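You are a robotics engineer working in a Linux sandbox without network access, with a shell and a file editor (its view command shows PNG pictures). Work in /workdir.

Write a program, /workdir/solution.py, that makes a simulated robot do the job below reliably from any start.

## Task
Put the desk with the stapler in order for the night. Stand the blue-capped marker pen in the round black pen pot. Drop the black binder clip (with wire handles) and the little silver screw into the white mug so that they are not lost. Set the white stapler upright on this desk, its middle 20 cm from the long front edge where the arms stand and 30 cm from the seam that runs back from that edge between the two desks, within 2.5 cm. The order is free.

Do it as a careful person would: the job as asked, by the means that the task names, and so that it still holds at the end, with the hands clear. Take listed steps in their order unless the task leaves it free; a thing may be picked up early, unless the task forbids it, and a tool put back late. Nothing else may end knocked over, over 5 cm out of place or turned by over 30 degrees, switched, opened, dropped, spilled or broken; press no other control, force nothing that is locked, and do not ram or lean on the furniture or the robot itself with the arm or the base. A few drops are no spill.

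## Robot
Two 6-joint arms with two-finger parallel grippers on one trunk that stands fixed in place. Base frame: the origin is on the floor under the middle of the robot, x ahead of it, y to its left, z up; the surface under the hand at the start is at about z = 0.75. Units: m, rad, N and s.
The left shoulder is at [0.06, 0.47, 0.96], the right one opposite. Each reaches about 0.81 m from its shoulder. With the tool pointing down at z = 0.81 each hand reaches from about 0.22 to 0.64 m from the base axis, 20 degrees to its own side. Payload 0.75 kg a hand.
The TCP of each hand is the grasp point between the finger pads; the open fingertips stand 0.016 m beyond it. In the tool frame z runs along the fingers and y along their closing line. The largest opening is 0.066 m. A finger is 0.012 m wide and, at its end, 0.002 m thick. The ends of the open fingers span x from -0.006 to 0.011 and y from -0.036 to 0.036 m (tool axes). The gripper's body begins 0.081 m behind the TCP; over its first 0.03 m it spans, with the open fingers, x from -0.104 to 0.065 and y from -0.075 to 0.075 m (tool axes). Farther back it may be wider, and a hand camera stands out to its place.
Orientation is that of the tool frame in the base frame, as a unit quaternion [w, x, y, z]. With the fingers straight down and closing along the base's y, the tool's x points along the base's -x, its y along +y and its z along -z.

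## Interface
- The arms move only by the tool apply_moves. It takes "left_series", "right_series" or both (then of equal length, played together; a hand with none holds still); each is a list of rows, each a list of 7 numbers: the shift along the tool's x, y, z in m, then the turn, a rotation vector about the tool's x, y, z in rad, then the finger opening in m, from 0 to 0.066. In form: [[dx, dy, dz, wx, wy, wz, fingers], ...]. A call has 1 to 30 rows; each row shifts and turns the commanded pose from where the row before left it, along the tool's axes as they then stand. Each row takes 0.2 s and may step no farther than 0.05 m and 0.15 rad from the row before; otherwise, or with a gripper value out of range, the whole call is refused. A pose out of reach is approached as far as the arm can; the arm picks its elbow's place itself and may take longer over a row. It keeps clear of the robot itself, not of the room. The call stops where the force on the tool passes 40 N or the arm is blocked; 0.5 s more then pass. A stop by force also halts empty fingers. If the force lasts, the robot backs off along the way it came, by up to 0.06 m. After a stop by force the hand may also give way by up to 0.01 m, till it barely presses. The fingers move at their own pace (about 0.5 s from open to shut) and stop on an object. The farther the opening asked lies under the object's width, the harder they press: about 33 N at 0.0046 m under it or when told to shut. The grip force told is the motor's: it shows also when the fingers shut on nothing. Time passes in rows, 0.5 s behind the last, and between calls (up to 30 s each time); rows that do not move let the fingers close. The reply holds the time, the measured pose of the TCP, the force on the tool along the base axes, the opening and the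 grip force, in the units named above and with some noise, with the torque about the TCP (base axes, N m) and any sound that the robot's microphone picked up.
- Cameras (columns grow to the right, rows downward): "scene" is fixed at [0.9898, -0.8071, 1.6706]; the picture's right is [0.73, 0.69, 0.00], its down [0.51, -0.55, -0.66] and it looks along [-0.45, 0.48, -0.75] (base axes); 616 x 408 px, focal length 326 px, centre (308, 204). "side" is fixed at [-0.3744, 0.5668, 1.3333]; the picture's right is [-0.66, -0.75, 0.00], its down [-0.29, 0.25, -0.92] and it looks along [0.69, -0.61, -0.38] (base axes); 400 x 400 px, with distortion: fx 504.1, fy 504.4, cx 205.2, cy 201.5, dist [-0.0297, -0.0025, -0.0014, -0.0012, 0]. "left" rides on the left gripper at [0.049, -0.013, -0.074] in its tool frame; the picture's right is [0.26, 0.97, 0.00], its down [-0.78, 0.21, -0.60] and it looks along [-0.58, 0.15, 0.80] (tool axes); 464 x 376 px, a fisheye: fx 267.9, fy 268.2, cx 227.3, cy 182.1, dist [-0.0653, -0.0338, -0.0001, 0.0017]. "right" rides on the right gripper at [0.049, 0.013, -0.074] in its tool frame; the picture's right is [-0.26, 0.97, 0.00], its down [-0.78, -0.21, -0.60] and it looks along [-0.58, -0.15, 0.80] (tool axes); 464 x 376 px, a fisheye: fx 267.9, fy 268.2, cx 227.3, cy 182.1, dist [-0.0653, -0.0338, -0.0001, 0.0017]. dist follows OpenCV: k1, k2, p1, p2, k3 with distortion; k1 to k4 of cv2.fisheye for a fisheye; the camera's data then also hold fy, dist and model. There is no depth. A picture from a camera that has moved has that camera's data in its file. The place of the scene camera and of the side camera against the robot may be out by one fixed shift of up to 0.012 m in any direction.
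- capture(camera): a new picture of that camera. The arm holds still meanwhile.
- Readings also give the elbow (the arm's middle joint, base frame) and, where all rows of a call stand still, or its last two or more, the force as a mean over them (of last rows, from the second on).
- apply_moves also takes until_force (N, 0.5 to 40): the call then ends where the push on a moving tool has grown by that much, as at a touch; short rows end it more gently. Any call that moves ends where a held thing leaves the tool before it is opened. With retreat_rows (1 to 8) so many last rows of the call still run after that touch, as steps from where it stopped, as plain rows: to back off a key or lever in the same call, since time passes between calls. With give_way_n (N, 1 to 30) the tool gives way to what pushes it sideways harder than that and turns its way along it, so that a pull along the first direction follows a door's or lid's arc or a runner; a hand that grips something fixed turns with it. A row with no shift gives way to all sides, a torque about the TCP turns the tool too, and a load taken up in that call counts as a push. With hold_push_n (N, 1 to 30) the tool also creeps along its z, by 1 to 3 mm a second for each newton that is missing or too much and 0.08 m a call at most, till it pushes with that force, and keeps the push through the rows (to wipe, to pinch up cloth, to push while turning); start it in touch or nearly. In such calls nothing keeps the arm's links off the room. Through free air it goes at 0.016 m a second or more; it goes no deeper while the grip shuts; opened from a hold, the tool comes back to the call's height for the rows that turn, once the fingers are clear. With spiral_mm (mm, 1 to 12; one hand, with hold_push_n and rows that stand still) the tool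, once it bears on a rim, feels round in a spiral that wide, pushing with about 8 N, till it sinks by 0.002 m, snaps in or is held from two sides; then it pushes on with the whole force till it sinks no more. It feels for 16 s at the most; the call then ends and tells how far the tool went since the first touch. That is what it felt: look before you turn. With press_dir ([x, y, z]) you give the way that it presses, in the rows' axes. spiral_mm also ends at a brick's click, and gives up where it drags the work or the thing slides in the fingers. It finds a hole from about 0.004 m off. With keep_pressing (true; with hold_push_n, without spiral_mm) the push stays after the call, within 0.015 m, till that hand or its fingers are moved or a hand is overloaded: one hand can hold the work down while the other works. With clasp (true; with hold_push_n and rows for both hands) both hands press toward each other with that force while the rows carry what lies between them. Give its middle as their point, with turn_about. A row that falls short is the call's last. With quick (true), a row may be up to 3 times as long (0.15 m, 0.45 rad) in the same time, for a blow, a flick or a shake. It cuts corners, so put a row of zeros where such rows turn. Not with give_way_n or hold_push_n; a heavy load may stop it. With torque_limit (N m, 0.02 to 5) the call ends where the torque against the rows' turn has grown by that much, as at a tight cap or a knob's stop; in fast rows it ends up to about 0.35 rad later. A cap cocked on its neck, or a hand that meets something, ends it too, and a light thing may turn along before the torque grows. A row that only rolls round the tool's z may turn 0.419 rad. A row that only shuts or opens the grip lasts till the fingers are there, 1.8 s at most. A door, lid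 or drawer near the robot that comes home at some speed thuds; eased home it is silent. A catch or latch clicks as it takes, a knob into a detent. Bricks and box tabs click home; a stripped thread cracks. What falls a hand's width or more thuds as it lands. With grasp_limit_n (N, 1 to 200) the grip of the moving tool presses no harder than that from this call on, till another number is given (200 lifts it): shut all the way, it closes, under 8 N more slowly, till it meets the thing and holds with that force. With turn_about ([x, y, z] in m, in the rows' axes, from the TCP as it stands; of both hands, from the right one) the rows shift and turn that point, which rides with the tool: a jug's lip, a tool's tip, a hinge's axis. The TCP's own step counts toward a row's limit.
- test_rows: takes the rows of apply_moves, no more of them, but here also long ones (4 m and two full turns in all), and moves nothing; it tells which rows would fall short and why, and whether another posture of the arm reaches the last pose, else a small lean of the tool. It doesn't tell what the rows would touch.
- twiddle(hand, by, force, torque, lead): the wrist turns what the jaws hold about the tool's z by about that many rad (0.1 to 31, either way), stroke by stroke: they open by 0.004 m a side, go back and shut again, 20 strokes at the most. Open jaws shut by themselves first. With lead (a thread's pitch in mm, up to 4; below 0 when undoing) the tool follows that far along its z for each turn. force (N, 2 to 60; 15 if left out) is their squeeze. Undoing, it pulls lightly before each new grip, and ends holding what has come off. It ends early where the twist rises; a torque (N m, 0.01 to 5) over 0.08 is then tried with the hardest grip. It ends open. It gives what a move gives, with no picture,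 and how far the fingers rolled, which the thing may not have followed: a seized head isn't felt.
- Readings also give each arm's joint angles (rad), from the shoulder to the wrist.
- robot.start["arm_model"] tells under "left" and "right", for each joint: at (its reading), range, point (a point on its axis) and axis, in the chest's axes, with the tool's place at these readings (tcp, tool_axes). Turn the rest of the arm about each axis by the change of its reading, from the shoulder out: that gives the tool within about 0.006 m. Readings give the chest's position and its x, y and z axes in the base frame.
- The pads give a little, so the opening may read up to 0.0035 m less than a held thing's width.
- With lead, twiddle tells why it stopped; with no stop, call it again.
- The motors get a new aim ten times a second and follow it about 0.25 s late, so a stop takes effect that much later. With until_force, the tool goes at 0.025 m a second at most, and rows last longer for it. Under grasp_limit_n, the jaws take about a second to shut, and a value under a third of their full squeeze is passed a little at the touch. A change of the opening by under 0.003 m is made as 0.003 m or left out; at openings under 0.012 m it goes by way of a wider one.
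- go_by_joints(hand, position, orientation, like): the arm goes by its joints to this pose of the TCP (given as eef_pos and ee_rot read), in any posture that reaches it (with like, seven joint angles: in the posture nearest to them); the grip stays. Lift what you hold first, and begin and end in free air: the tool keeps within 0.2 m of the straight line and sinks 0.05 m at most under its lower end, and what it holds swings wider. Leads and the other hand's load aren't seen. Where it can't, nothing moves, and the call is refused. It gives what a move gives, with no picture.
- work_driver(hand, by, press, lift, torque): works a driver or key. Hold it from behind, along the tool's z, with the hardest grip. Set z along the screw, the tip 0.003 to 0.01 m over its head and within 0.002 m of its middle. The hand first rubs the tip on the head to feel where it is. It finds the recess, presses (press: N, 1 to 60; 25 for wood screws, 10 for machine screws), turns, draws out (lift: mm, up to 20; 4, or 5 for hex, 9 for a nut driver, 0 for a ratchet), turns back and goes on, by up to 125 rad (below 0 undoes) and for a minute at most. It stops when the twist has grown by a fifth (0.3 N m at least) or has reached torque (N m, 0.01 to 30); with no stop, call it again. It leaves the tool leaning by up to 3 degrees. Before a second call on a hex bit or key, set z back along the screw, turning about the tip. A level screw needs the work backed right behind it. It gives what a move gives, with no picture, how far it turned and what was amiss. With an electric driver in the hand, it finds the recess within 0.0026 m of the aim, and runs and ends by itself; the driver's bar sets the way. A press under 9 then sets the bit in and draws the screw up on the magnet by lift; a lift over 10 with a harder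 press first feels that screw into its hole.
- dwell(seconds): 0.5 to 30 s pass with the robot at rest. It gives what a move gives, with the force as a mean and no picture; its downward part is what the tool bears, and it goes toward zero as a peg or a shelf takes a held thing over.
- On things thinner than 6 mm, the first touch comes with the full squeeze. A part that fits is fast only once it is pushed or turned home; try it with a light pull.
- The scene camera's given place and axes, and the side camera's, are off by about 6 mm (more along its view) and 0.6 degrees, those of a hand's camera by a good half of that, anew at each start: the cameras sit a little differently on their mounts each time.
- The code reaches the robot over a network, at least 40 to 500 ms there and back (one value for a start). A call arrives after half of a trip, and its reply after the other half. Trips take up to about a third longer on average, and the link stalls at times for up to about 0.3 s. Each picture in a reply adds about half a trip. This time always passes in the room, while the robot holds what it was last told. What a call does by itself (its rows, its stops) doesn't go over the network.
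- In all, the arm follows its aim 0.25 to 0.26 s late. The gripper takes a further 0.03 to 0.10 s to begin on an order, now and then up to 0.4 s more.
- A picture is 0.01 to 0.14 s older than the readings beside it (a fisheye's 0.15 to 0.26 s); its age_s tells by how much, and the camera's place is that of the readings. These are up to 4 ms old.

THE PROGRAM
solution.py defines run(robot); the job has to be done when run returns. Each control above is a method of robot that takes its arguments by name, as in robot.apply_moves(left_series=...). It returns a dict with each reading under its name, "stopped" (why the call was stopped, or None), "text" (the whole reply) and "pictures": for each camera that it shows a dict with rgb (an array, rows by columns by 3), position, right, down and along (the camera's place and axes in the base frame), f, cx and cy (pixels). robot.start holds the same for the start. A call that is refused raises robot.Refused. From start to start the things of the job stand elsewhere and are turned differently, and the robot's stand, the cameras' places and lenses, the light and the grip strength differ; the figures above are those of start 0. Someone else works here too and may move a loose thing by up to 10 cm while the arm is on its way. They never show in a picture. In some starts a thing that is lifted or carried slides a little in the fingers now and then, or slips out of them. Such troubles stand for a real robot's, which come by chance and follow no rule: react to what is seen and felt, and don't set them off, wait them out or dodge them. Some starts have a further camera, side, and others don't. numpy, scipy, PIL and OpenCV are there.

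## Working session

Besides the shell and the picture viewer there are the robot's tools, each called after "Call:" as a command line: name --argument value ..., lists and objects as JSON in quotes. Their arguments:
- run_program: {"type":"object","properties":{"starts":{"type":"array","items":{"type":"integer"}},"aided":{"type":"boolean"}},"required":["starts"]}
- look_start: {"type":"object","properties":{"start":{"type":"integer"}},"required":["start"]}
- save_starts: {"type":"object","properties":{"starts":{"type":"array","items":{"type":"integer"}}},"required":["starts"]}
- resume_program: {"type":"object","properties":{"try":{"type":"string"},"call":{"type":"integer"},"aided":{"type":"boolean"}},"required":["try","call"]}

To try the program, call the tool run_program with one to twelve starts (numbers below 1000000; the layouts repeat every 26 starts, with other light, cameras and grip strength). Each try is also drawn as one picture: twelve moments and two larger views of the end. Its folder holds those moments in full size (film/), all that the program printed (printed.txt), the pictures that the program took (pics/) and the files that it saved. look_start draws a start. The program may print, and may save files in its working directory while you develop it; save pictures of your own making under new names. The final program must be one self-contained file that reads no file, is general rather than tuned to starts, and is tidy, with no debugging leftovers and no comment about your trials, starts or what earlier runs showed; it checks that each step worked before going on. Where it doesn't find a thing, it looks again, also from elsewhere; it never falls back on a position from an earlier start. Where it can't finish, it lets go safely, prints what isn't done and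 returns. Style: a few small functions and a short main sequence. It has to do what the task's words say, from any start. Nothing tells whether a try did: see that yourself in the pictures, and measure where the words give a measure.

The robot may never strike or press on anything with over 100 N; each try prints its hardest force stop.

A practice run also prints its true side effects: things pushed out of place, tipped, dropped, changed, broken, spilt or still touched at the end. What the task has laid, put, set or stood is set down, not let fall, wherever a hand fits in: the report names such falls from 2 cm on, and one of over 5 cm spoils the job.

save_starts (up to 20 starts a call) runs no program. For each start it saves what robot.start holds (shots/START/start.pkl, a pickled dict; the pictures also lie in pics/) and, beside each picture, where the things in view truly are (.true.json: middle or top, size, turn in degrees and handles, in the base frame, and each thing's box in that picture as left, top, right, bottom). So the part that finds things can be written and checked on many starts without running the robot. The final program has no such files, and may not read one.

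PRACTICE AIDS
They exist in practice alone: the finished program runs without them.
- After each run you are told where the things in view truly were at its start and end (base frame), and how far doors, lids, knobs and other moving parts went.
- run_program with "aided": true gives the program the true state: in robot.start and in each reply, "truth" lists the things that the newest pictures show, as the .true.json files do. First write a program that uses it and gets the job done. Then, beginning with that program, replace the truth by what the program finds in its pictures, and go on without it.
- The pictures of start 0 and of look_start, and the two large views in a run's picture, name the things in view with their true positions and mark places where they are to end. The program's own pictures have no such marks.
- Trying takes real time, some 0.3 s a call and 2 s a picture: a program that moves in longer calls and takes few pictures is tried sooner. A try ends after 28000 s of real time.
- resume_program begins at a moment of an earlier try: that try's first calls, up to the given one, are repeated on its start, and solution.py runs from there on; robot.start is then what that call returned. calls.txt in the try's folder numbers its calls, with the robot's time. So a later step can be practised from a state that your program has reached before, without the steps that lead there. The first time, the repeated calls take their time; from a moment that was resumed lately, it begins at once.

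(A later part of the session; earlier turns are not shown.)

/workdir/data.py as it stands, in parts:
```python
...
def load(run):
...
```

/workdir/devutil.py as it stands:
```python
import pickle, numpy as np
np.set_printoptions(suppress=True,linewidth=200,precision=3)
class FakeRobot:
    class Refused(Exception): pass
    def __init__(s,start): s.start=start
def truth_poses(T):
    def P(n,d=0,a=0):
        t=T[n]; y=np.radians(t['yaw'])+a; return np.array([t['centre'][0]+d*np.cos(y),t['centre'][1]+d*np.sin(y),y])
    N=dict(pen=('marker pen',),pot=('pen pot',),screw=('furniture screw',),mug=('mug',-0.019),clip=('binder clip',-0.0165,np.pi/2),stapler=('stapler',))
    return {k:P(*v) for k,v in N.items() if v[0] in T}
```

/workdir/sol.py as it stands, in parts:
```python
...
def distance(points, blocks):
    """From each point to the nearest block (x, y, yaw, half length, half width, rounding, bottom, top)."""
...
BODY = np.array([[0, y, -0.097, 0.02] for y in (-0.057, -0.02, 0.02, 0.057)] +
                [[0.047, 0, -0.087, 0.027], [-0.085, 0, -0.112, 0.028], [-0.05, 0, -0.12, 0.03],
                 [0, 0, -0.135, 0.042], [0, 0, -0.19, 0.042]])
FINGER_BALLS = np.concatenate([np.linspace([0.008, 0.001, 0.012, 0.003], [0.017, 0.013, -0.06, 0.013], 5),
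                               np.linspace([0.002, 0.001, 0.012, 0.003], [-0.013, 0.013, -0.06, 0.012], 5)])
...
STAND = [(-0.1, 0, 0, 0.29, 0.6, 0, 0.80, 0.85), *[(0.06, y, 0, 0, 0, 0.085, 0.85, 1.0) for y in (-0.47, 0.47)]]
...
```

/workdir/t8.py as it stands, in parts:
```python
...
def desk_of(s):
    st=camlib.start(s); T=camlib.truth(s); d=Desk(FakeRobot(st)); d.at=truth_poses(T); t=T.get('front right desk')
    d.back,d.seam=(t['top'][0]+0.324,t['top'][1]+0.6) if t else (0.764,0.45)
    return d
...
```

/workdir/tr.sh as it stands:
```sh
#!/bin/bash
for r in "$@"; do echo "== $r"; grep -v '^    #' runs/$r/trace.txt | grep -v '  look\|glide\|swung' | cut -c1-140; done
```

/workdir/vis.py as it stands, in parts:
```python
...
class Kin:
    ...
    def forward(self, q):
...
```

```bash
cd /workdir && sed -n 365,434p runs/019_start111/trace.txt | grep -v miss; grep -n "#" runs/019_start111/calls.txt | head -3; sed -n 150,158p runs/019_start111/calls.txt
```

```text
PLAN screw left cost 1.30 point (0,0,6) tilt 16 roll 0 (238,379,766) None
    #190 t273 go_by r n1 d(0,0,0) p (392,-337,1118) F (14,8,6) w 66.0  
    #191 t274 go_by r n1 d(0,0,0) p (281,-473,1134) F (11,0,7) w 66.0  
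  swung to (282,-470,1133)
    #192 t276 go_by l n1 d(0,0,0) p (256,360,900) F (2,-1,7) w 66.0  
    #193 t277 go_by l n1 d(0,0,0) p (256,359,852) F (3,-1,7) w 66.0  
  swung to (256,361,854)
    #194 t278 apply l n3 d(0,0,0) p (255,360,850) F (1,0,5) w 32.0  
  look 36 left
  find screw 36 1 -> (234,388) 0 deg score 0.59  err (-3,-7) 0
    #196 t280 apply l n2 d(3,5,-4) p (256,364,851) F (8,-7,-4) w 32.0  
  glide off (-0,0,-1)
    #197 t281 apply l n2 d(0,-1,11) p (255,364,846) F (2,-3,7) w 32.0  
    #198 t282 apply l n2 d(1,-2,6) p (252,366,840) F (3,-1,8) w 32.0  
    #199 t283 apply l n2 d(2,1,6) p (251,368,834) F (2,-3,8) w 32.0  
    #200 t284 apply l n2 d(1,-0,6) p (249,370,829) F (2,-2,7) w 32.0  
    #201 t285 apply l n2 d(1,-2,6) p (247,371,823) F (3,-2,8) w 32.0  
    #202 t286 apply l n2 d(2,1,6) p (246,372,818) F (2,-3,6) w 32.0  
    #203 t287 apply l n2 d(1,-0,6) p (244,374,812) F (2,-3,8) w 32.0  
    #204 t288 apply l n2 d(1,-0,6) p (242,376,807) F (3,-2,8) w 32.0  
    #205 t289 apply l n2 d(1,-1,6) p (240,377,801) F (3,-1,7) w 32.0  
    #206 t290 apply l n2 d(1,0,6) p (239,378,796) F (3,-4,7) w 32.0  
    #207 t291 apply l n2 d(1,-1,6) p (237,380,791) F (3,-2,8) w 32.0  
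  feel False off (0,-1,1) herr (-0)
  look 37 left
  find screw 37 1 -> (234,389) 0 deg score 0.51  err (-3,-6) 0
    #209 t293 apply l n2 d(2,2,0) p (237,382,790) F (-1,-1,4) w 32.0  
  glide off (-0,1,-0)
    #210 t294 apply l n2 d(-2,0,3) p (238,382,786) F (1,-2,7) w 32.0  
    #211 t295 apply l n2 d(-1,-1,3) p (238,382,784) F (2,2,8) w 32.0  
    #212 t296 apply l n2 d(-1,-0,3) p (237,381,781) F (2,0,7) w 32.0  
    #213 t297 apply l n2 d(-0,1,3) p (238,381,777) F (0,-1,7) w 32.0  
    #214 t298 apply l n2 d(-1,-1,3) p (238,381,774) F (4,-3,8) w 32.0  
    #215 t299 apply l n2 d(-0,0,3) p (237,382,771) F (2,-4,6) w 32.0  
    #216 t300 apply l n2 d(-1,-2,3) p (236,381,768) F (4,-2,4) w 32.0  
    #217 t301 apply l n2 d(-0,2,3) p (238,382,765) F (3,-1,6) w 32.0  
    #218 t302 apply l n2 d(-1,-2,3) p (237,381,763) F (4,-0,10) w 32.2  
    #219 t303 apply l n2 d(-0,1,3) p (237,381,763) F (1,-3,28) w 31.7  
    #220 t304 apply l n2 d(-1,1,-4) p (238,381,763) F (-2,-0,17) w 31.5  
  feel True off (-0,0,15) herr (-0)
    #221 t306 apply l n2 d(-7,2,-7) p (239,379,764) F (-6,6,-1) w 32.0  
  glide off (3,-2,1)
    #222 t307 apply l n3 d(0,0,0) p (239,379,764) F (-5,4,-2) w 0.0  
RETRY in pick the screw is not in the fingers (opening 0.000 m)
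    #223 t308 apply l n3 d(0,0,0) p (239,379,764) F (-6,4,-2) w 12.0  
150 199.5 s apply_moves
151 200.5 s apply_moves
152 201.6 s apply_moves
153 202.7 s apply_moves
154 203.7 s apply_moves
155 204.8 s apply_moves
156 206.2 s apply_moves
157 208.5 s apply_moves
158 209.9 s apply_moves
```

```bash
cd /workdir && cat t8.py; cat t43.py; ls runs/019_start78 runs/019_start84; ls shots | head -30
```

```text
from devutil import *
import camlib,time,sys
from sol import *
def desk_of(s):
    st=camlib.start(s); T=camlib.truth(s); d=Desk(FakeRobot(st)); d.at=truth_poses(T); t=T.get('front right desk')
    d.back,d.seam=(t['top'][0]+0.324,t['top'][1]+0.6) if t else (0.764,0.45)
    return d
if __name__=='__main__':
  for s in range(13):
    d=desk_of(s); out=[]
    for n in GRIPS:
        t0=time.time()
        try: h,g,spot=plan_route(d,n)
        except Retry: out.append(f'{n} NONE'); d.at.pop(n); continue
        r=plan_release(d,n,h,spot)
        out.append('%s %s c%.1f+%.1f tilt %d/%d roll %d %s(%.1fs)'%(n,h.arm.name[0],g.cost,r.cost,np.degrees(np.arcsin(h.rot[2,0])),np.degrees(np.arccos(-r.rot[2,2])),np.degrees(np.arcsin(g.rot[2,1])),'' if spot is None else spot,time.time()-t0)); d.at.pop(n)
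    print(s,round(d.back,2),round(d.seam,2),' | '.join(out))
from t8 import *
import sol, collections
R=dict(pen=((70,260),(340,630)),pot=((245,505),(460,700)),screw=((80,285),(50,305)),mug=((200,425),(40,225)),clip=((235,475),(295,490)),stapler=((465,490),(205,385)))
def outline(n,p):
    pts=[]
    for x,l,w,r,h in SOLIDS[n]:
        for a in np.linspace(-l,l,7):
            for b in (-w,0,w):
                for t in np.arange(8)*np.pi/4: pts.append([x+a+r*np.cos(t),b+r*np.sin(t),0.005])
    return placed(np.array(pts),p)
def layout(seed):
    g=np.random.default_rng(seed); d=desk_of(0)
    d.back,d.seam=[(0.714,0.4),(0.764,0.45),(0.814,0.45),(0.764,0.5),(0.714,0.45),(0.764,0.4),(0.814,0.5),(0.764,0.45)][g.integers(8)]
    d.at={}
    for n in ('stapler','mug','pot','clip','screw','pen'):
        while True:
            (a,b),(c,e)=R[n]; p=np.array([d.back-0.614+g.uniform(a,b)/1e3,d.seam-g.uniform(c,e)/1e3,np.radians(-81) if n=='stapler' else g.uniform(-np.pi,np.pi)])
            others=d.blocks(n,'pen')[5:]
            if n in('mug','pot') and np.linalg.norm(p[:2]-d.goal())<0.12: continue
            if not others or distance(outline(n,p),others).min()>0.03: break
        d.at[n]=p
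    return d,g
if __name__=='__main__':
  cnt=collections.Counter()
  for seed in range(int(sys.argv[1]),int(sys.argv[2])):
    d,g=layout(seed); moved=None
    if seed%2:
        moved=THINGS[g.integers(6)]
        for _ in range(50):
            a=g.uniform(0,6.28); r=g.uniform(0.04,0.1); p=d.at[moved]+[r*np.cos(a),r*np.sin(a),g.uniform(-.25,.25)]
            o=outline(moved,p)
            if distance(o,d.blocks(moved,'pen')).min()>0.015 and o[:,0].min()>max(0.19,d.back-0.6): d.at[moved]=p; break
    todo=list(GRIPS)
    for k in range(2):
      for n in list(todo):
        try:
            h,gr,spot=plan_route(d,n); cnt[n,'two' if spot is not None else 'ok']+=1; todo.remove(n); d.at.pop(n)
        except Retry: pass
    for n in todo: cnt[n,'NONE']+=1; print(seed,n,'moved',moved,d.back,d.seam,{k:v.round(3).tolist() for k,v in d.at.items()},flush=True)
  print(sorted(cnt.items()))
runs/019_start78:
calls.pkl
calls.txt
film.png
printed.txt
solution.py
trace.txt

runs/019_start84:
calls.pkl
calls.txt
film.png
printed.txt
solution.py
trace.txt
views.pkl
0
1
10
11
12
2
3
4
5
6
7
8
9
```

```bash
cd /workdir && ./tr.sh 019_start78 | grep -v "find [a-z]* [0-9]* 12" | head -90
```

```text
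== 019_start78
slack (-50,18,-10) mount (517,-113,-751)
slack (-43,-5,29) mount (506,134,-719)
seam (405)
seam (698)
handle 101 99.0
seam (402)
seam (709)
  find pot 14 1 -> (376,-264) 0 deg score 0.83  err (-4,-0) 0
PLAN pen right cost 0.34 point (-46,0,9) tilt -24 roll 0 (310,-22,770) None
  find pen 15 1 -> (352,-47) 326 deg score 0.64  err (3,2) -1
  feel False off (-0,1,0) herr (-0)
  find pen 16 1 -> (371,-15) 305 deg score 0.14  err (-12,-49) -29
RETRY in pick the pen is not where it was
BACKED OFF
  find pot 17 1 -> (376,-265) 0 deg score 0.83  err (-4,-1) 0
handle 101 99.0
PLAN pen right cost 1.25 point (-46,0,9) tilt -24 roll 0 (340,54,770) None
  find pen 30 1 -> (385,35) 334 deg score 0.61  err (2,1) 0
  feel True off (-6,4,13) herr (-0)
RETRY in pick something is in the way above the pen
BACKED OFF
  find pot 31 1 -> (375,-266) 0 deg score 0.83  err (-5,-2) 0
handle 101 99.0
PLAN pen right cost 0.89 point (-46,0,9) tilt -8 roll 0 (343,55,768) None
  find pen 44 1 -> (388,34) 335 deg score 0.74  err (5,-0) 1
  feel False off (-1,2,6) herr (-0)
  find pen 45 1 -> (389,33) 335 deg score 0.65  err (6,-1) 1
  feel True off (2,-0,21) herr (-0)
PICKED pen w 15.6
  find pot 46 1 -> (374,-261) 0 deg score 0.84  err (-6,3) 0
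  gauge (4,0,4) tip 7
  feel True off (1,0,18) herr (-5)
  floor True
PUT_IN pen None
  find pot 48 1 -> (375,-265) 0 deg score 0.77  err (-6,-1) 0
  new 520
PUT_AWAY pen True
  find mug 49 1 -> (344,223) 0 deg score 0.89  err (-3,-1) 0
PLAN screw left cost 0.05 point (0,0,6) tilt 0 roll 0 (313,102,767) None
  find screw 50 1 -> (316,105) 0 deg score 0.67  err (4,-1) 0
  feel False off (-1,1,-1) herr (-1)
  find screw 51 1 -> (315,106) 0 deg score 0.64  err (3,-0) 0
  feel True off (1,0,15) herr (-1)
PICKED screw w 10.9
  find mug 52 1 -> (347,231) 0 deg score 0.87  err (0,7) 0
  feel False off (1,-3,1) herr (0)
  floor True
PUT_IN screw None
  find mug 54 1 -> (345,226) 0 deg score 0.88  err (-2,2) 0
  new 100
PUT_AWAY screw True
  find mug 55 1 -> (345,225) 0 deg score 0.88  err (-2,0) 0
PLAN clip left cost 1.26 point (-2,0,7) tilt 32 roll -0 (448,-71,765) None
  find clip 56 1 -> (458,-81) 261 deg score 0.86  err (5,-3) -0
  feel False off (1,-2,8) herr (0)
  find clip 57 1 -> (461,-82) 258 deg score 0.87  err (7,-4) -3
  feel True off (3,-2,44) herr (0)
RETRY in pick the fingers came down on something
BACKED OFF
  find mug 58 1 -> (344,228) 0 deg score 0.89  err (-3,4) 0
handle 101 99.0
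PLAN clip right cost 0.22 point (-2,0,7) tilt 0 roll 0 (447,-77,767) None
  find clip 71 1 -> (455,-85) 262 deg score 0.89  err (2,-8) 1
  feel False off (1,2,0) herr (-5)
  find clip 72 1 -> (457,-85) 259 deg score 0.89  err (3,-7) -2
  feel True off (0,0,13) herr (-5)
PICKED clip w 31.2
  find mug 73 1 -> (357,227) 0 deg score 0.85  err (10,2) 0
  feel True off (-2,-1,9) herr (-2)
  floor True
PUT_IN clip None
  find mug 75 1 -> (345,224) 0 deg score 0.90  err (-2,0) 0
  new 1003
PUT_AWAY clip True
  find stapler 76 3 -> (587,82) 279 deg score 0.77 next 0.24 err (1,6) -1
PLAN stapler left cost 3.34 point (-10,0,13) tilt 24 roll -8 (584,100,769) None
  feel False off (-0,1,-1) herr (0)
  feel True off (0,0,17) herr (0)
PICKED stapler w 28.1
  feel True off (2,-1,46) herr (-0)
SET_DOWN stapler None
  find stapler 80 3 -> (297,104) 166 deg score 0.71 next 0.31 err (1,2) 1
PUT_AWAY stapler True
end calls 497 clock 644.3 real 1029
```

```bash
cd /workdir && f=runs/019_start78/trace.txt; grep -n "PLAN\|RETRY\|PICKED\|SET_DOWN" $f; grep -n "force\|block" $f | cut -c1-220
```

```text
74:PLAN pen right cost 0.34 point (-46,0,9) tilt -24 roll 0 (310,-22,770) None
112:RETRY in pick the pen is not where it was
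173:PLAN pen right cost 1.25 point (-46,0,9) tilt -24 roll 0 (340,54,770) None
210:RETRY in pick something is in the way above the pen
271:PLAN pen right cost 0.89 point (-46,0,9) tilt -8 roll 0 (343,55,768) None
361:PICKED pen w 15.6
461:PLAN screw left cost 0.05 point (0,0,6) tilt 0 roll 0 (313,102,767) None
531:PICKED screw w 10.9
593:PLAN clip left cost 1.26 point (-2,0,7) tilt 32 roll -0 (448,-71,765) None
657:RETRY in pick the fingers came down on something
714:PLAN clip right cost 0.22 point (-2,0,7) tilt 0 roll 0 (447,-77,767) None
784:PICKED clip w 31.2
857:PLAN stapler left cost 3.34 point (-10,0,13) tilt 24 roll -8 (584,100,769) None
924:PICKED stapler w 28.1
946:SET_DOWN stapler None
189:    #104 t166 apply r n2 d(0,-0,5) p (314,59,833) F (-3,-10,-1) w 44.9 stopped in row 2 (right hand): the force on the tool passed its limit at 40 N (the readings are from after the stop); the commanded pose is now t
190:    #105 t167 apply r n2 d(-14,5,-29) p (316,61,844) F (-4,-11,2) w 44.9 stopped in row 2 (right hand): the force on the tool passed its limit at 40 N (the readings are from after the stop); the commanded pose is now
280:    #156 t250 apply r n2 d(-13,4,-30) p (331,51,857) F (-13,-26,-4) w 44.9 stopped in row 2 (right hand): the force on the tool passed its limit at 40 N (the readings are from after the stop); the commanded pose is n
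283:    #158 t252 apply r n4 d(-2,-1,-15) p (331,53,869) F (-15,-32,-3) w 44.9 stopped in row 3 (right hand): the force on the tool passed its limit at 40 N (the readings are from after the stop); the commanded pose is n
291:    #162 t256 apply r n2 d(2,2,-20) p (332,53,855) F (-13,-27,-4) w 44.9 stopped in row 2 (right hand): the force on the tool passed its limit at 40 N (the readings are from after the stop); the commanded pose is now
292:    #163 t258 apply r n2 d(-5,3,-24) p (334,53,859) F (-16,-33,-3) w 44.9 stopped in row 2 (right hand): the force on the tool passed its limit at 40 N (the readings are from after the stop); the commanded pose is no
794:    #411 t542 apply r n2 d(41,1,-34) p (343,201,901) F (-5,-14,1) w 30.8 stopped in row 2 (right hand): the force on the tool passed its limit at 40 N (the readings are from after the stop); the commanded pose is now
833:    #430 t563 go_by r n1 d(0,0,0) p (376,162,906) F (-17,-27,-3) w 65.9 stopped (right hand): the force on the tool passed its limit at 40 N (the readings are from after the stop); the commanded pose is now the measu
834:    #431 t564 go_by r n1 d(0,0,0) p (421,106,926) F (-17,-21,-5) w 65.9 stopped (right hand): the force on the tool passed its limit at 42 N (the readings are from after the stop); the commanded pose is now the measu
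```

```bash
cd /workdir && f=runs/019_start78/trace.txt; sed -n '173,211p;625,658p;895,947p' $f | cut -c1-110
```

```text
PLAN pen right cost 1.25 point (-46,0,9) tilt -24 roll 0 (340,54,770) None
    #95 t156 go_by r n1 d(0,0,0) p (371,-55,995) F (-11,-20,-6) w 65.9  
    #96 t158 go_by r n1 d(0,0,0) p (341,7,946) F (-13,-29,-4) w 65.9  
    #97 t159 go_by r n1 d(0,0,0) p (299,58,893) F (-5,-18,0) w 65.9  
    #98 t160 go_by r n1 d(0,0,0) p (300,62,846) F (0,3,5) w 65.9  
  swung to (307,70,851)
    #99 t161 apply r n3 d(0,0,0) p (300,60,838) F (3,15,4) w 44.9  
  look 30 right
  find pen 30 1 -> (385,35) 334 deg score 0.61  err (2,1) 0
    #101 t163 apply r n2 d(-4,3,-3) p (304,62,845) F (-2,-2,4) w 44.9  
    # miss (4,5,19)
  glide off (-0,-0,-2)
    #102 t164 apply r n2 d(-0,-1,12) p (308,60,835) F (1,2,4) w 44.9  
    # miss (8,9,62)
    #103 t165 apply r n2 d(-13,5,-24) p (312,59,833) F (-3,-4,-8) w 44.9  
    # miss (-1,4,40)
    #104 t166 apply r n2 d(0,-0,5) p (314,59,833) F (-3,-10,-1) w 44.9 stopped in row 2 (right hand): the forc
    #105 t167 apply r n2 d(-14,5,-29) p (316,61,844) F (-4,-11,2) w 44.9 stopped in row 2 (right hand): the fo
    #106 t168 apply r n2 d(2,-4,10) p (314,58,836) F (4,12,4) w 44.9  right joints allow a turn about the tool
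    # miss (7,2,-40)
    #107 t169 apply r n2 d(-1,2,6) p (317,57,826) F (5,18,3) w 44.9  right joints allow a turn about the tool'
    # miss (-3,1,15)
    #108 t170 apply r n2 d(-1,-0,5) p (320,56,824) F (5,16,3) w 44.9  right joints allow a turn about the tool
    # miss (-14,-1,-16)
    #109 t171 apply r n2 d(-0,-0,6) p (322,54,816) F (7,19,2) w 44.9  right joints allow a turn about the tool
    # miss (-9,5,9)
    #110 t172 apply r n2 d(0,0,5) p (323,54,815) F (2,8,3) w 44.9  right joints allow a turn about the tool's 
    # miss (7,-9,-24)
    #111 t173 apply r n2 d(-2,-0,5) p (328,52,811) F (5,15,4) w 44.9  right joints allow a turn about the tool
    # miss (-14,-2,-28)
    #112 t174 apply r n2 d(-1,-0,6) p (331,51,808) F (3,12,4) w 44.9  right joints allow a turn about the tool
    # miss (-20,-7,-45)
    #113 t175 apply r n2 d(-0,-0,6) p (331,51,805) F (4,10,6) w 44.9  right joints allow a turn about the tool
    # miss (-1,-21,-63)
    #114 t176 apply r n2 d(-1,2,-6) p (332,50,802) F (-0,-0,2) w 44.9  right joints allow a turn about the too
    # miss (-11,12,10)
  feel True off (-6,4,13) herr (-0)
RETRY in pick something is in the way above the pen
    #115 t178 apply l n3 d(0,0,0) p (281,453,1135) F (0,-1,2) w 65.9  left joints allow a turn about the tool'
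    # miss (6,-7,25)
    #324 t422 apply l n2 d(6,-2,-1) p (460,-70,807) F (-23,22,4) w 53.8  left joints allow a turn about the to
    # miss (-16,2,-59)
  feel False off (1,-2,8) herr (0)
  look 57 left
  find clip 57 1 -> (461,-82) 258 deg score 0.87  err (7,-4) -3
    #326 t424 apply l n2 d(23,-10,-27) p (466,-74,842) F (-23,21,3) w 53.8  left joints allow a turn about the
    # miss (-73,51,-428)
    #327 t425 apply l n6 d(-41,18,39) p (455,-64,791) F (5,-4,4) w 53.8  left joints allow a turn about the to
    # miss (-5,-3,-16)
    #328 t426 apply l n2 d(38,-17,-38) p (466,-75,839) F (-23,22,2) w 53.8  left joints allow a turn about the
    # miss (-69,55,-420)
    #329 t428 apply l n6 d(-39,18,37) p (452,-62,780) F (12,-12,-0) w 53.8  left joints allow a turn about the
    # miss (32,-12,87)
  glide off (-10,7,-19)
    #330 t429 apply l n2 d(5,-2,-3) p (453,-62,776) F (18,-17,-5) w 53.8  left joints allow a turn about the t
    # miss (6,-10,13)
    #331 t430 apply l n2 d(20,-8,-17) p (456,-66,787) F (-2,2,-8) w 53.8  left joints allow a turn about the t
    # miss (-22,7,-112)
    #332 t431 apply l n2 d(-2,2,2) p (456,-67,788) F (25,-25,-8) w 53.8  left joints allow a turn about the to
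    # miss (-26,33,-162)
    #333 t433 apply l n4 d(-5,-2,-0) p (456,-66,786) F (24,-24,-7) w 53.8  left joints allow a turn about the 
    # miss (-42,36,-186)
    #334 t434 apply l n4 d(-1,-0,5) p (460,-68,792) F (-13,12,-1) w 53.8  left joints allow a turn about the t
    # miss (-71,68,-283)
    #335 t436 apply l n4 d(-13,1,10) p (460,-67,789) F (-14,13,4) w 53.8  left joints allow a turn about the t
    # miss (-64,61,-293)
    #336 t437 apply l n4 d(9,-4,-7) p (463,-71,796) F (11,-12,-0) w 53.8  left joints allow a turn about the t
    # miss (-91,83,-390)
    #337 t438 apply l n2 d(6,-2,-5) p (464,-71,801) F (-3,2,-1) w 53.8  left joints allow a turn about the too
    # miss (-10,-0,-49)
  feel True off (3,-2,44) herr (0)
RETRY in pick the fingers came down on something
    #338 t440 apply l n3 d(0,0,0) p (464,-70,798) F (14,-12,-2) w 65.9  left joints allow a turn about the too
    # miss (-1,-8,24)
    #465 t601 apply l n2 d(-4,9,7) p (584,103,787) F (1,1,4) w 51.9  left joints allow a turn about the tool's
    # miss (7,-1,26)
    #466 t602 apply l n2 d(1,-6,-1) p (584,103,784) F (-14,8,5) w 51.9  left joints allow a turn about the too
    # miss (7,-2,36)
    #467 t603 apply l n2 d(1,-2,0) p (587,102,785) F (-8,3,4) w 51.9  left joints allow a turn about the tool'
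    # miss (-11,13,1)
    #468 t604 apply l n2 d(13,-5,-20) p (585,103,786) F (25,-14,-7) w 51.9  left joints allow a turn about the
    # miss (-7,1,-45)
    #469 t605 apply l n2 d(-17,10,27) p (586,103,778) F (-10,6,5) w 51.9  left joints allow a turn about the t
    # miss (-17,8,-3)
    #470 t606 apply l n2 d(-7,6,6) p (585,103,775) F (-11,5,5) w 51.5  left joints allow a turn about the tool
    # miss (-10,2,6)
    #471 t607 apply l n2 d(-1,0,3) p (585,103,775) F (8,-4,8) w 51.5  left joints allow a turn about the tool'
    # miss (-11,1,-24)
    #472 t608 apply l n2 d(-1,0,3) p (585,103,775) F (-10,8,10) w 51.9  left joints allow a turn about the too
    # miss (-7,4,-48)
    #473 t609 apply l n2 d(-1,0,3) p (586,103,775) F (-2,3,13) w 52.3  left joints allow a turn about the tool
    # miss (-16,-3,-79)
    #474 t610 apply l n2 d(4,-3,-7) p (586,103,775) F (13,-5,9) w 52.3  left joints allow a turn about the too
    # miss (3,3,-0)
  feel True off (0,0,17) herr (0)
    #475 t611 apply l n2 d(8,-4,-7) p (586,102,776) F (-19,12,4) w 51.9  left joints allow a turn about the to
    # miss (-9,6,-6)
  glide off (1,-1,1)
    #476 t612 apply l n3 d(0,0,0) p (586,102,776) F (-6,5,3) w 31.2  left joints allow a turn about the tool's
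    #477 t614 apply l n4 d(24,-10,-44) p (585,102,806) F (24,-14,0) w 28.1  left joints allow a turn about the
    # miss (-3,-0,-37)
  glide off (0,0,4)
PICKED stapler w 28.1
    #478 t619 apply l n20 d(40,130,9) p (449,98,806) F (18,-11,-1) w 28.1  left joints allow a turn about the 
    # miss (-5,-1,-32)
    #479 t623 apply l n20 d(118,43,60) p (310,95,802) F (13,-13,0) w 28.1  left joints allow a turn about the 
    # miss (-41,11,-60)
    #480 t624 apply l n2 d(-3,3,18) p (309,96,801) F (6,-2,13) w 28.1  left joints allow a turn about the tool
    # miss (-30,3,-54)
    #481 t625 apply l n2 d(0,0,6) p (308,96,798) F (5,1,16) w 28.1  left joints allow a turn about the tool's 
    # miss (-46,2,-70)
  glide off (2,0,2)
    #482 t626 apply l n2 d(-5,-1,-10) p (308,96,798) F (-12,15,9) w 28.1  left joints allow a turn about the t
    # miss (-5,7,-45)
    #483 t627 apply l n2 d(0,4,9) p (308,95,796) F (5,-3,17) w 28.1  left joints allow a turn about the tool's
    # miss (-7,13,-68)
    #484 t628 apply l n2 d(2,-2,-7) p (308,95,796) F (-7,9,10) w 28.1  left joints allow a turn about the tool
    # miss (3,-3,-1)
  feel True off (2,-1,46) herr (-0)
    #485 t630 apply l n3 d(0,0,0) p (308,95,794) F (3,-3,5) w 48.0  left joints allow a turn about the tool's 
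    #486 t632 apply l n8 d(31,-12,-80) p (306,96,860) F (-1,1,-8) w 48.0  left joints allow a turn about the t
    # miss (-6,-5,6)
  glide off (1,1,-1)
    #487 t633 apply l n3 d(0,0,0) p (306,96,863) F (-3,2,-7) w 65.9  left joints allow a turn about the tool's
SET_DOWN stapler None
    #488 t634 go_by l n1 d(0,0,0) p (306,96,903) F (-1,2,-8) w 65.9  
```

View /workdir/runs/019_start78/film.png

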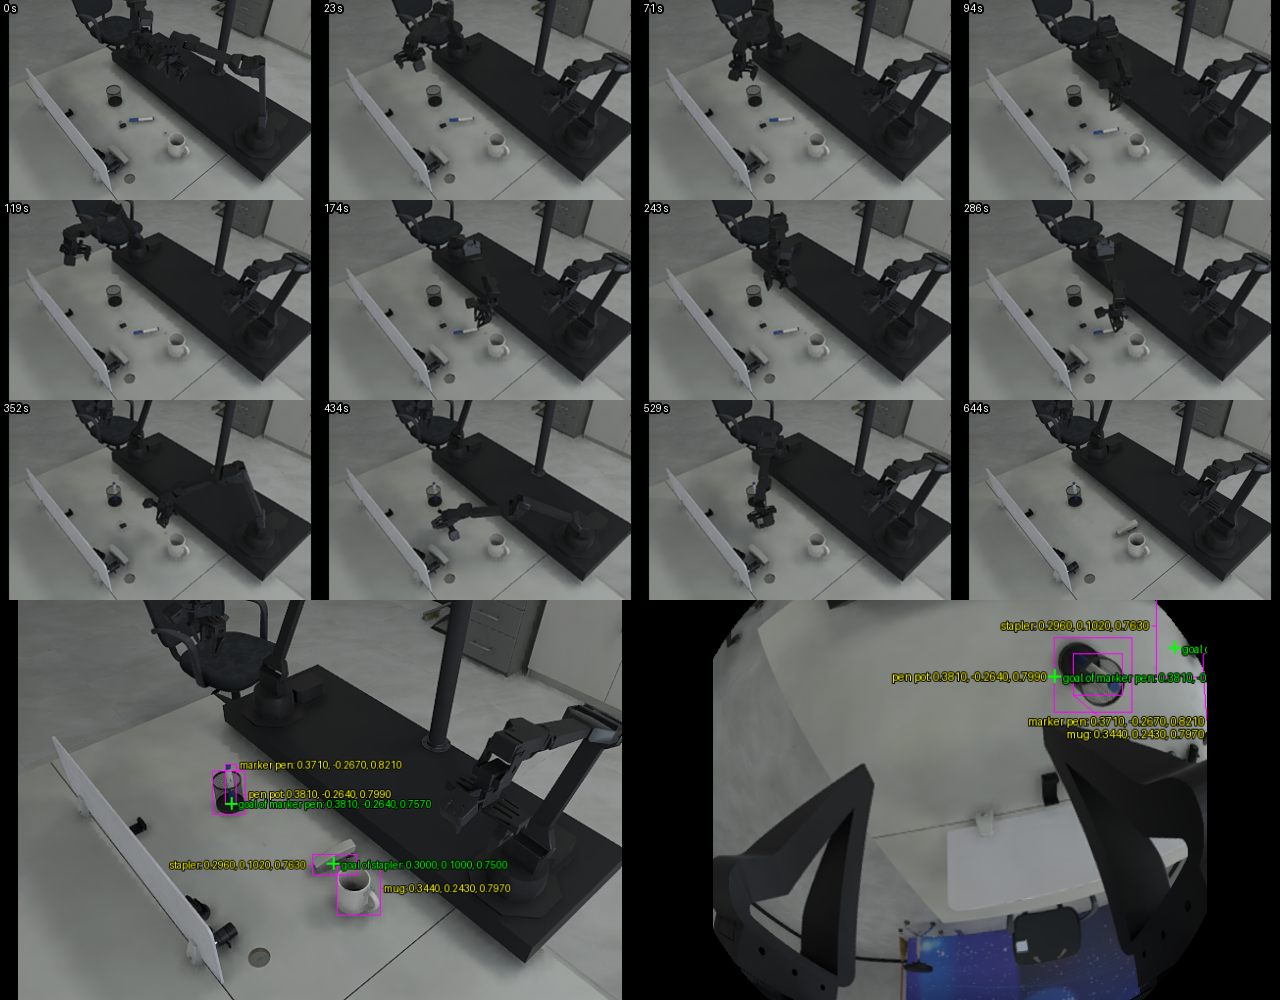

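```bash
cd /workdir && ./tr.sh 019_start84 | grep -v "find \(pot\|stapler\|clip\|pen\) [0-9]* 12\|handle" | head -70
cat > t53.py <<'E'
from t8 import *
import pickle
d=desk_of(7); arm=d.arms[0]
C={n:r for n,name,k,r in pickle.load(open('runs/019_start111/calls.pkl','rb'))}
for n in (146,152,221,282,334):
    q=np.delete(C[n]['left_joint angles'],2); p,rot,e=arm.forward(q)
    f=FINGER_BALLS+[0,0.016,0,0]; balls=np.r_[BODY,f,f*[1,-1,1,1]]
    pts=p+balls[:,:3]@rot.T
    print(n,p.round(3),q, 'wrist',(p-arm.links[2]*rot[:,2]).round(3),'elbow',e.round(3))
    for b in STAND: 
        g=distance(pts,[b])-balls[:,3]; print('   ',g.argmin(),g.min().round(3), g[:9].round(3))
print(arm.limits, arm.links)
E
python t53.py
```

```text
== 019_start84
slack (-13,-4,27) mount (541,-166,-801)
slack (24,11,-10) mount (505,165,-749)
seam (452)
seam (707)
  find mug 0 12 -> (446,314) 0 deg score 0.91 next 0.37 err (-5,3) 0
  find screw 0 12 -> (188,378) 0 deg score 0.62 next 0.42 err (-8,1) 0
seam (451)
seam (715)
  find pot 14 1 -> (444,-229) 0 deg score 0.83  err (-2,2) 0
PLAN pen right cost 0.51 point (46,0,9) tilt -32 roll 0 (320,-105,770) None
  find pen 15 1 -> (276,-97) 350 deg score 0.82  err (0,3) 0
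  feel False off (-2,1,-1) herr (-0)
  find pen 16 1 -> (278,-97) 349 deg score 0.72  err (2,3) -1
  feel True off (1,1,15) herr (-0)
PICKED pen w 19.2
  find pot 17 1 -> (445,-232) 0 deg score 0.68  err (-1,-1) 0
  gauge (5,0,2) tip 0
  feel True off (2,1,16) herr (1)
  floor True
PUT_IN pen None
  find pot 19 1 -> (444,-228) 0 deg score 0.83  err (-2,3) 0
  new 597
PUT_AWAY pen True
  find mug 20 1 -> (470,327) 0 deg score 0.29  err (-25,-12) 0
  find mug 21 1 -> (493,343) 0 deg score 0.89  err (-2,3) 0
  find mug 22 1 -> (493,340) 0 deg score 0.88  err (-2,1) 0
RETRY in plan_route no way to take the screw
RETRY in pick no way to take the screw
BACKED OFF
  find mug 23 1 -> (492,340) 0 deg score 0.88  err (-3,0) 0
  find mug 24 12 -> (492,341) 0 deg score 0.91 next 0.39 err (-3,2) 0
  find screw 24 12 -> (192,376) 0 deg score 0.63 next 0.42 err (-4,-1) 0
PLAN screw left cost 2.66 point (0,0,6) tilt 40 roll 0 (201,376,763) None
  find screw 36 1 -> (194,376) 0 deg score 0.52  err (-2,-1) 0
  feel False off (1,0,2) herr (-0)
  find screw 37 1 -> (195,372) 0 deg score 0.61  err (-1,-5) 0
  feel True off (4,-2,17) herr (-0)
PICKED screw w 11.9
  find mug 38 1 -> (494,341) 0 deg score 0.89  err (-1,1) 0
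  feel False off (-0,-0,-0) herr (-1)
  floor True
PUT_IN screw None
  find mug 40 1 -> (492,341) 0 deg score 0.89  err (-3,2) 0
  new 93
PUT_AWAY screw True
  find mug 41 1 -> (491,341) 0 deg score 0.89  err (-4,1) 0
PLAN clip left cost 0.10 point (-2,0,7) tilt 0 roll 0 (403,114,767) None
  find clip 42 1 -> (400,104) 249 deg score 0.89  err (-2,-5) 4
  feel False off (1,1,-1) herr (-1)
  find clip 43 1 -> (401,103) 248 deg score 0.89  err (-1,-6) 3
  feel True off (1,-1,15) herr (-1)
PICKED clip w 31.1
  find mug 44 1 -> (494,342) 0 deg score 0.88  err (-1,3) 0
  feel False off (1,1,0) herr (-0)
  floor True
PUT_IN clip None
  find mug 46 1 -> (491,340) 0 deg score 0.89  err (-4,1) 0
  new 1217
PUT_AWAY clip True
  find stapler 47 3 -> (571,133) 280 deg score 0.81 next 0.36 err (-1,-2) 1
PLAN stapler left cost 1.16 point (-10,0,13) tilt 24 roll 0 (568,151,768) None
  feel False off (-0,0,-1) herr (-0)
  feel True off (1,-1,18) herr (-0)
PICKED stapler w 31.1
  feel True off (-1,-1,40) herr (-2)
SET_DOWN stapler None
  find stapler 51 3 -> (304,154) 211 deg score 0.78 next 0.28 err (-2,-1) 0
PUT_AWAY stapler True
end calls 338 clock 426.2 real 712
146 [0.237 0.388 0.793] [ 0.37   0.023  2.642  0.124  0.531 -2.677] wrist [0.251 0.396 0.992] elbow [0.122 0.446 1.258]
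    28 0.021 [0.037 0.043 0.05  0.057 0.075 0.033 0.036 0.054 0.103]
    3 0.725 [0.829 0.795 0.758 0.725 0.789 0.739 0.749 0.756 0.759]
    5 0.026 [0.068 0.084 0.106 0.132 0.127 0.026 0.047 0.074 0.077]
152 [0.24  0.39  0.781] [ 0.361  0.082  2.639  0.122  0.473 -2.681] wrist [0.254 0.397 0.98 ] elbow [0.139 0.44  1.254]
    5 0.021 [0.032 0.039 0.047 0.055 0.076 0.021 0.025 0.046 0.094]
    3 0.727 [0.831 0.797 0.76  0.727 0.791 0.74  0.75  0.758 0.761]
    5 0.028 [0.071 0.086 0.109 0.134 0.13  0.028 0.049 0.077 0.079]
221 [0.24  0.379 0.764] [ 0.543  0.237  2.52  -0.136  0.592 -0.18 ] wrist [0.267 0.345 0.959] elbow [0.17  0.404 1.237]
    0 0.002 [0.002 0.029 0.059 0.086 0.005 0.092 0.071 0.04  0.083]
    5 0.695 [0.704 0.734 0.766 0.797 0.772 0.695 0.71  0.723 0.715]
    4 0.064 [0.104 0.11  0.123 0.141 0.064 0.191 0.157 0.101 0.112]
282 [0.225 0.396 0.768] [0.105 0.309 2.494 0.407 0.789 0.201] wrist [0.307 0.444 0.944] elbow [0.208 0.455 1.227]
    4 0.01 [0.08  0.064 0.046 0.03  0.01  0.121 0.094 0.056 0.1  ]
    0 0.764 [0.764 0.792 0.823 0.853 0.773 0.853 0.833 0.798 0.817]
    4 0.066 [0.147 0.119 0.094 0.075 0.066 0.168 0.14  0.097 0.117]
334 [0.224 0.386 0.811] [ 0.435 -0.079  2.656  0.061  0.627 -2.812] wrist [0.238 0.387 1.01 ] elbow [0.093 0.455 1.264]
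    17 0.017 [0.052 0.051 0.05  0.05  0.071 0.051 0.054 0.063 0.116]
    3 0.712 [0.825 0.788 0.749 0.712 0.769 0.753 0.753 0.747 0.748]
    5 0.005 [0.071 0.079 0.094 0.114 0.122 0.005 0.032 0.066 0.069]
[[-3.054 -1.815  0.035 -3.054  0.15  -3.054]
 [ 3.054  1.222  3.107  3.054  2.199  3.054]] [0.306 0.3   0.2  ]
```

```bash
cd /workdir && cat > t54.py <<'E'
import glob,re,numpy as np
for f in sorted(glob.glob('runs/01[3-9]*/trace.txt')):
    L=[l.rstrip() for l in open(f)]
    idx=[i for i,l in enumerate(L) if l.startswith('PLAN screw')]
    for i in idx:
        j=next((j for j in range(i+1,len(L)) if L[j].startswith(('PICKED','RETRY','PLAN'))),None)
        if j is None: continue
        seg=L[i:j+1]
        ft=[k for k,l in enumerate(seg) if 'feel True' in l]
        g=''
        if ft:
            g=next((l for l in seg[ft[-1]:] if 'glide' in l),'')
        print(f[5:-10],seg[0][11:75],'|',g.strip(),'|',seg[-1][:50])
E
python t54.py; time python t43.py 0 120
```

```text
013_start0 left cost 0.09 point (0,0,6) tilt 0 roll 0 (316,101,767) None | glide off (-0,1,0) | PICKED screw w 10.8
013_start2 left cost 0.07 point (0,0,6) tilt 0 roll 0 (330,213,767) None | glide off (2,-0,-0) | PICKED screw w 10.9
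013_start4 left cost 0.35 point (0,0,6) tilt 16 roll 0 (255,390,766) None |  | RETRY in reach the left arm was stopped: stopped i
013_start4 left cost 0.60 point (0,0,6) tilt -16 roll -0 (246,396,769) None |  | RETRY in reach the left arm was stopped: stopped i
013_start4 left cost 0.39 point (0,0,6) tilt 16 roll 0 (254,391,766) None |  | RETRY in reach the left arm was stopped: stopped i
013_start4 left cost 0.83 point (0,0,6) tilt 32 roll 0 (259,394,765) None | glide off (-0,-0,-1) | PICKED screw w 9.7
013_start5 left cost 0.09 point (0,0,6) tilt 0 roll 0 (378,160,767) None | glide off (0,-1,-1) | PICKED screw w 10.8
013_start6 left cost 2.33 point (0,0,6) tilt 32 roll 0 (208,381,765) None |  | RETRY in reach the left arm was stopped: stopped i
013_start6 left cost 2.18 point (0,0,6) tilt 40 roll 0 (209,380,763) None | glide off (1,-0,-1) | RETRY in pick the screw is not in the fingers (ope
013_start7 left cost 1.13 point (0,0,6) tilt -8 roll 0 (237,384,768) None |  | RETRY in reach the left arm was stopped: stopped i
013_start7 left cost 1.23 point (0,0,6) tilt 16 roll 0 (244,380,766) None |  | RETRY in reach the left arm was stopped: stopped i
013_start7 left cost 1.01 point (0,0,6) tilt -16 roll -0 (236,385,769) None |  | RETRY in reach the left arm was stopped: stopped i
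013_start7 left cost 1.25 point (0,0,6) tilt 16 roll 0 (244,379,766) None |  | RETRY in reach the left arm was stopped: stopped i
013_start7 left cost 1.07 point (0,0,6) tilt -16 roll -0 (237,384,769) None |  | RETRY in reach the left arm was stopped: stopped i
013_start7 left cost 1.26 point (0,0,6) tilt 16 roll 0 (244,379,766) None |  | RETRY in reach the left arm was stopped: stopped i
013_start7 left cost 1.06 point (0,0,6) tilt -16 roll -0 (237,385,769) None |  | RETRY in reach the left arm was stopped: stopped i
013_start7 left cost 2.20 point (0,0,6) tilt 0 roll 0 (232,384,767) None |  | RETRY in pick the fingers came down on something
014_start3 left cost 0.06 point (0,0,6) tilt 0 roll 0 (323,263,767) None | glide off (-2,1,-1) | PICKED screw w 11.3
014_start6 left cost 2.64 point (0,0,6) tilt 40 roll 0 (206,380,763) None | glide off (2,-0,0) | PICKED screw w 9.8
014_start7 left cost 0.90 point (0,0,6) tilt -16 roll -0 (234,387,769) None | glide off (2,0,-1) | PICKED screw w 4.6
014_start8 left cost 0.07 point (0,0,6) tilt 0 roll 0 (279,162,767) None | glide off (-1,-0,-1) | PICKED screw w 10.6
015_start0 left cost 0.06 point (0,0,6) tilt 0 roll 0 (315,101,767) None | glide off (-1,1,-0) | PICKED screw w 10.8
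015_start10 left cost 0.08 point (0,0,6) tilt 0 roll 0 (355,339,767) None | glide off (-1,1,-0) | PICKED screw w 11.5
015_start11 left cost 0.53 point (0,0,6) tilt 24 roll 0 (252,396,766) None | glide off (4,0,0) | PICKED screw w 11.3
015_start12 left cost 0.07 point (0,0,6) tilt 0 roll 0 (422,185,767) None | glide off (-0,-1,-0) | PICKED screw w 11.5
016_start11 left cost 0.53 point (0,0,6) tilt 24 roll 0 (252,396,766) None | glide off (0,0,-0) | PICKED screw w 11.3
016_start27 left cost 0.10 point (0,0,6) tilt 8 roll 0 (402,209,767) None | glide off (2,0,1) | PICKED screw w 9.9
016_start28 left cost 0.06 point (0,0,6) tilt 0 roll 0 (342,208,767) None | glide off (2,-0,-1) | PICKED screw w 11.7
016_start35 left cost 0.07 point (0,0,6) tilt 0 roll 0 (406,308,767) None | glide off (0,1,-1) | PICKED screw w 10.7
016_start36 left cost 0.07 point (0,0,6) tilt 0 roll 0 (354,339,767) None | glide off (0,0,-1) | PICKED screw w 11.4
016_start38 left cost 0.06 point (0,0,6) tilt 0 roll 0 (427,182,767) None | glide off (1,-1,2) | PICKED screw w 11.6
017_start52 left cost 0.05 point (0,0,6) tilt 0 roll 0 (318,101,767) None | glide off (1,0,-0) | PICKED screw w 10.6
017_start53 left cost 0.10 point (0,0,6) tilt 8 roll 0 (402,209,767) None | glide off (0,0,-1) | PICKED screw w 11.0
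017_start54 left cost 0.06 point (0,0,6) tilt 0 roll 0 (337,209,767) None | glide off (-0,0,-1) | PICKED screw w 12.0
017_start55 left cost 0.07 point (0,0,6) tilt 0 roll 0 (324,264,767) None | glide off (1,-1,1) | PICKED screw w 11.6
017_start56 left cost 0.45 point (0,0,6) tilt 16 roll 0 (253,392,766) None | glide off (3,-1,0) | PICKED screw w 9.9
017_start57 left cost 0.07 point (0,0,6) tilt 0 roll 0 (378,165,767) None | glide off (1,-0,1) | PICKED screw w 11.5
017_start58 left cost 2.70 point (0,0,6) tilt 40 roll 0 (205,379,763) None | glide off (1,-0,-1) | PICKED screw w 11.7
017_start59 left cost 1.14 point (0,0,6) tilt 16 roll 0 (242,382,766) None | glide off (2,-2,1) | PICKED screw w 9.8
017_start60 left cost 0.07 point (0,0,6) tilt 0 roll 0 (283,163,767) None | glide off (-0,1,-1) | PICKED screw w 11.5
017_start62 left cost 0.08 point (0,0,6) tilt 0 roll 0 (353,338,767) None | glide off (-0,1,0) | PICKED screw w 9.9
018_start63 left cost 1.56 point (0,0,6) tilt 24 roll 10 (239,404,768) None | glide off (-1,0,-0) | PICKED screw w 9.9
018_start64 left cost 1.11 point (0,0,6) tilt 0 roll 10 (429,180,770) None | glide off (2,-1,2) | PICKED screw w 11.8
018_start79 left cost 1.09 point (0,0,6) tilt 0 roll 10 (405,209,770) None | glide off (-1,0,-1) | PICKED screw w 9.9
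018_start85 left cost 2.21 point (0,0,6) tilt 0 roll -10 (239,385,770) None | glide off (1,-0,1) | PICKED screw w 9.9
019_start105 left cost 0.06 point (0,0,6) tilt 0 roll 0 (404,208,767) None | glide off (0,2,-0) | PICKED screw w 11.5
019_start111 left cost 1.31 point (0,0,6) tilt -8 roll 0 (227,384,768) None |  | RETRY in pick the fingers came down on something
019_start111 left cost 1.30 point (0,0,6) tilt 16 roll 0 (238,379,766) None | glide off (3,-2,1) | RETRY in pick the screw is not in the fingers (ope
019_start111 left cost 2.24 point (0,0,6) tilt 32 roll 0 (223,387,765) None |  | RETRY in pick the fingers came down on something
019_start111 left cost 1.84 point (0,0,6) tilt -8 roll 0 (213,382,768) None |  | RETRY in pick something is in the way above the sc
019_start111 left cost 2.43 point (0,0,6) tilt -24 roll 0 (215,381,770) None | glide off (-0,0,-1) | PICKED screw w 4.6
019_start61 left cost 0.07 point (0,0,6) tilt 0 roll 0 (404,306,767) None | glide off (-0,-0,-1) | PICKED screw w 10.9
019_start78 left cost 0.05 point (0,0,6) tilt 0 roll 0 (313,102,767) None | glide off (-0,1,-0) | PICKED screw w 10.9
019_start80 left cost 0.06 point (0,0,6) tilt 0 roll 0 (344,208,767) None | glide off (-0,0,-1) | PICKED screw w 11.5
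019_start82 left cost 0.29 point (0,0,6) tilt 16 roll 0 (256,390,766) None | glide off (2,-1,-0) | PICKED screw w 9.9
019_start84 left cost 2.66 point (0,0,6) tilt 40 roll 0 (201,376,763) None | glide off (1,-0,0) | PICKED screw w 11.9
019_start90 left cost 0.06 point (0,0,6) tilt 0 roll 0 (429,181,767) None | glide off (1,-0,1) | PICKED screw w 11.6
2 clip moved None 0.814 0.5 {'mug': [0.421, 0.349, 1.436], 'pot': [0.494, 0.027, -1.414], 'clip': [0.593, 0.095, -2.199]}
18 clip moved None 0.764 0.45 {'mug': [0.495, 0.303, -0.155], 'pot': [0.427, -0.085, 1.484], 'clip': [0.603, -0.018, 2.817]}
23 screw moved clip 0.714 0.4 {'mug': [0.326, 0.239, 2.221], 'pot': [0.397, -0.112, 1.361], 'screw': [0.193, 0.234, -1.248]}
26 clip moved None 0.814 0.5 {'mug': [0.543, 0.429, 0.341], 'pot': [0.491, -0.082, -0.993], 'clip': [0.666, 0.104, -1.87]}
31 pen moved screw 0.714 0.45 {'mug': [0.406, 0.285, -2.892], 'pot': [0.358, -0.052, 3.008], 'pen': [0.19, 0.027, -1.243]}
47 screw moved clip 0.714 0.4 {'mug': [0.34, 0.221, 1.841], 'pot': [0.489, -0.257, 0.697], 'screw': [0.193, 0.209, -2.435]}
52 clip moved None 0.764 0.45 {'mug': [0.351, 0.308, 2.943], 'pot': [0.498, -0.014, -1.61], 'clip': [0.612, -0.02, -0.165]}
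54 clip moved None 0.814 0.45 {'mug': [0.53, 0.394, -0.281], 'pot': [0.619, -0.041, 2.679], 'clip': [0.659, 0.062, 1.33]}
59 clip moved pen 0.814 0.5 {'mug': [0.485, 0.426, -2.135], 'pot': [0.447, -0.193, -2.49], 'clip': [0.659, 0.122, 1.297]}
76 pen moved None 0.714 0.45 {'mug': [0.462, 0.396, -1.201], 'pot': [0.491, -0.242, -1.739], 'pen': [0.17, 0.101, -1.711]}
79 pen moved screw 0.714 0.4 {'mug': [0.308, 0.344, -2.352], 'pot': [0.469, -0.15, -2.492], 'screw': [0.202, 0.291, 2.89], 'pen': [0.181, -0.194, 2.122]}
79 screw moved screw 0.714 0.4 {'mug': [0.308, 0.344, -2.352], 'pot': [0.469, -0.15, -2.492], 'screw': [0.202, 0.291, 2.89], 'pen': [0.181, -0.194, 2.122]}
87 screw moved pen 0.714 0.45 {'mug': [0.408, 0.331, -1.957], 'pot': [0.485, -0.131, 1.451], 'screw': [0.19, 0.378, 2.411]}
97 clip moved clip 0.764 0.45 {'mug': [0.57, 0.377, 1.549], 'pot': [0.404, -0.022, -0.942], 'clip': [0.616, 0.019, -1.872]}
103 screw moved mug 0.714 0.45 {'mug': [0.402, 0.306, 1.019], 'pot': [0.459, -0.126, 1.508], 'screw': [0.188, 0.184, -0.81]}
108 pen moved None 0.714 0.4 {'mug': [0.379, 0.316, -2.665], 'pot': [0.469, -0.275, -0.369], 'pen': [0.206, -0.04, -1.741]}
113 clip moved pot 0.814 0.45 {'mug': [0.537, 0.325, 3.134], 'pot': [0.531, -0.106, -2.617], 'clip': [0.605, 0.06, 0.716]}
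[(('clip', 'NONE'), 8), (('clip', 'ok'), 108), (('clip', 'two'), 4), (('pen', 'NONE'), 4), (('pen', 'ok'), 116), (('screw', 'NONE'), 5), (('screw', 'ok'), 115), (('stapler', 'ok'), 120)]
real	3m19.940s
user	3m4.548s
sys	0m14.379s
```

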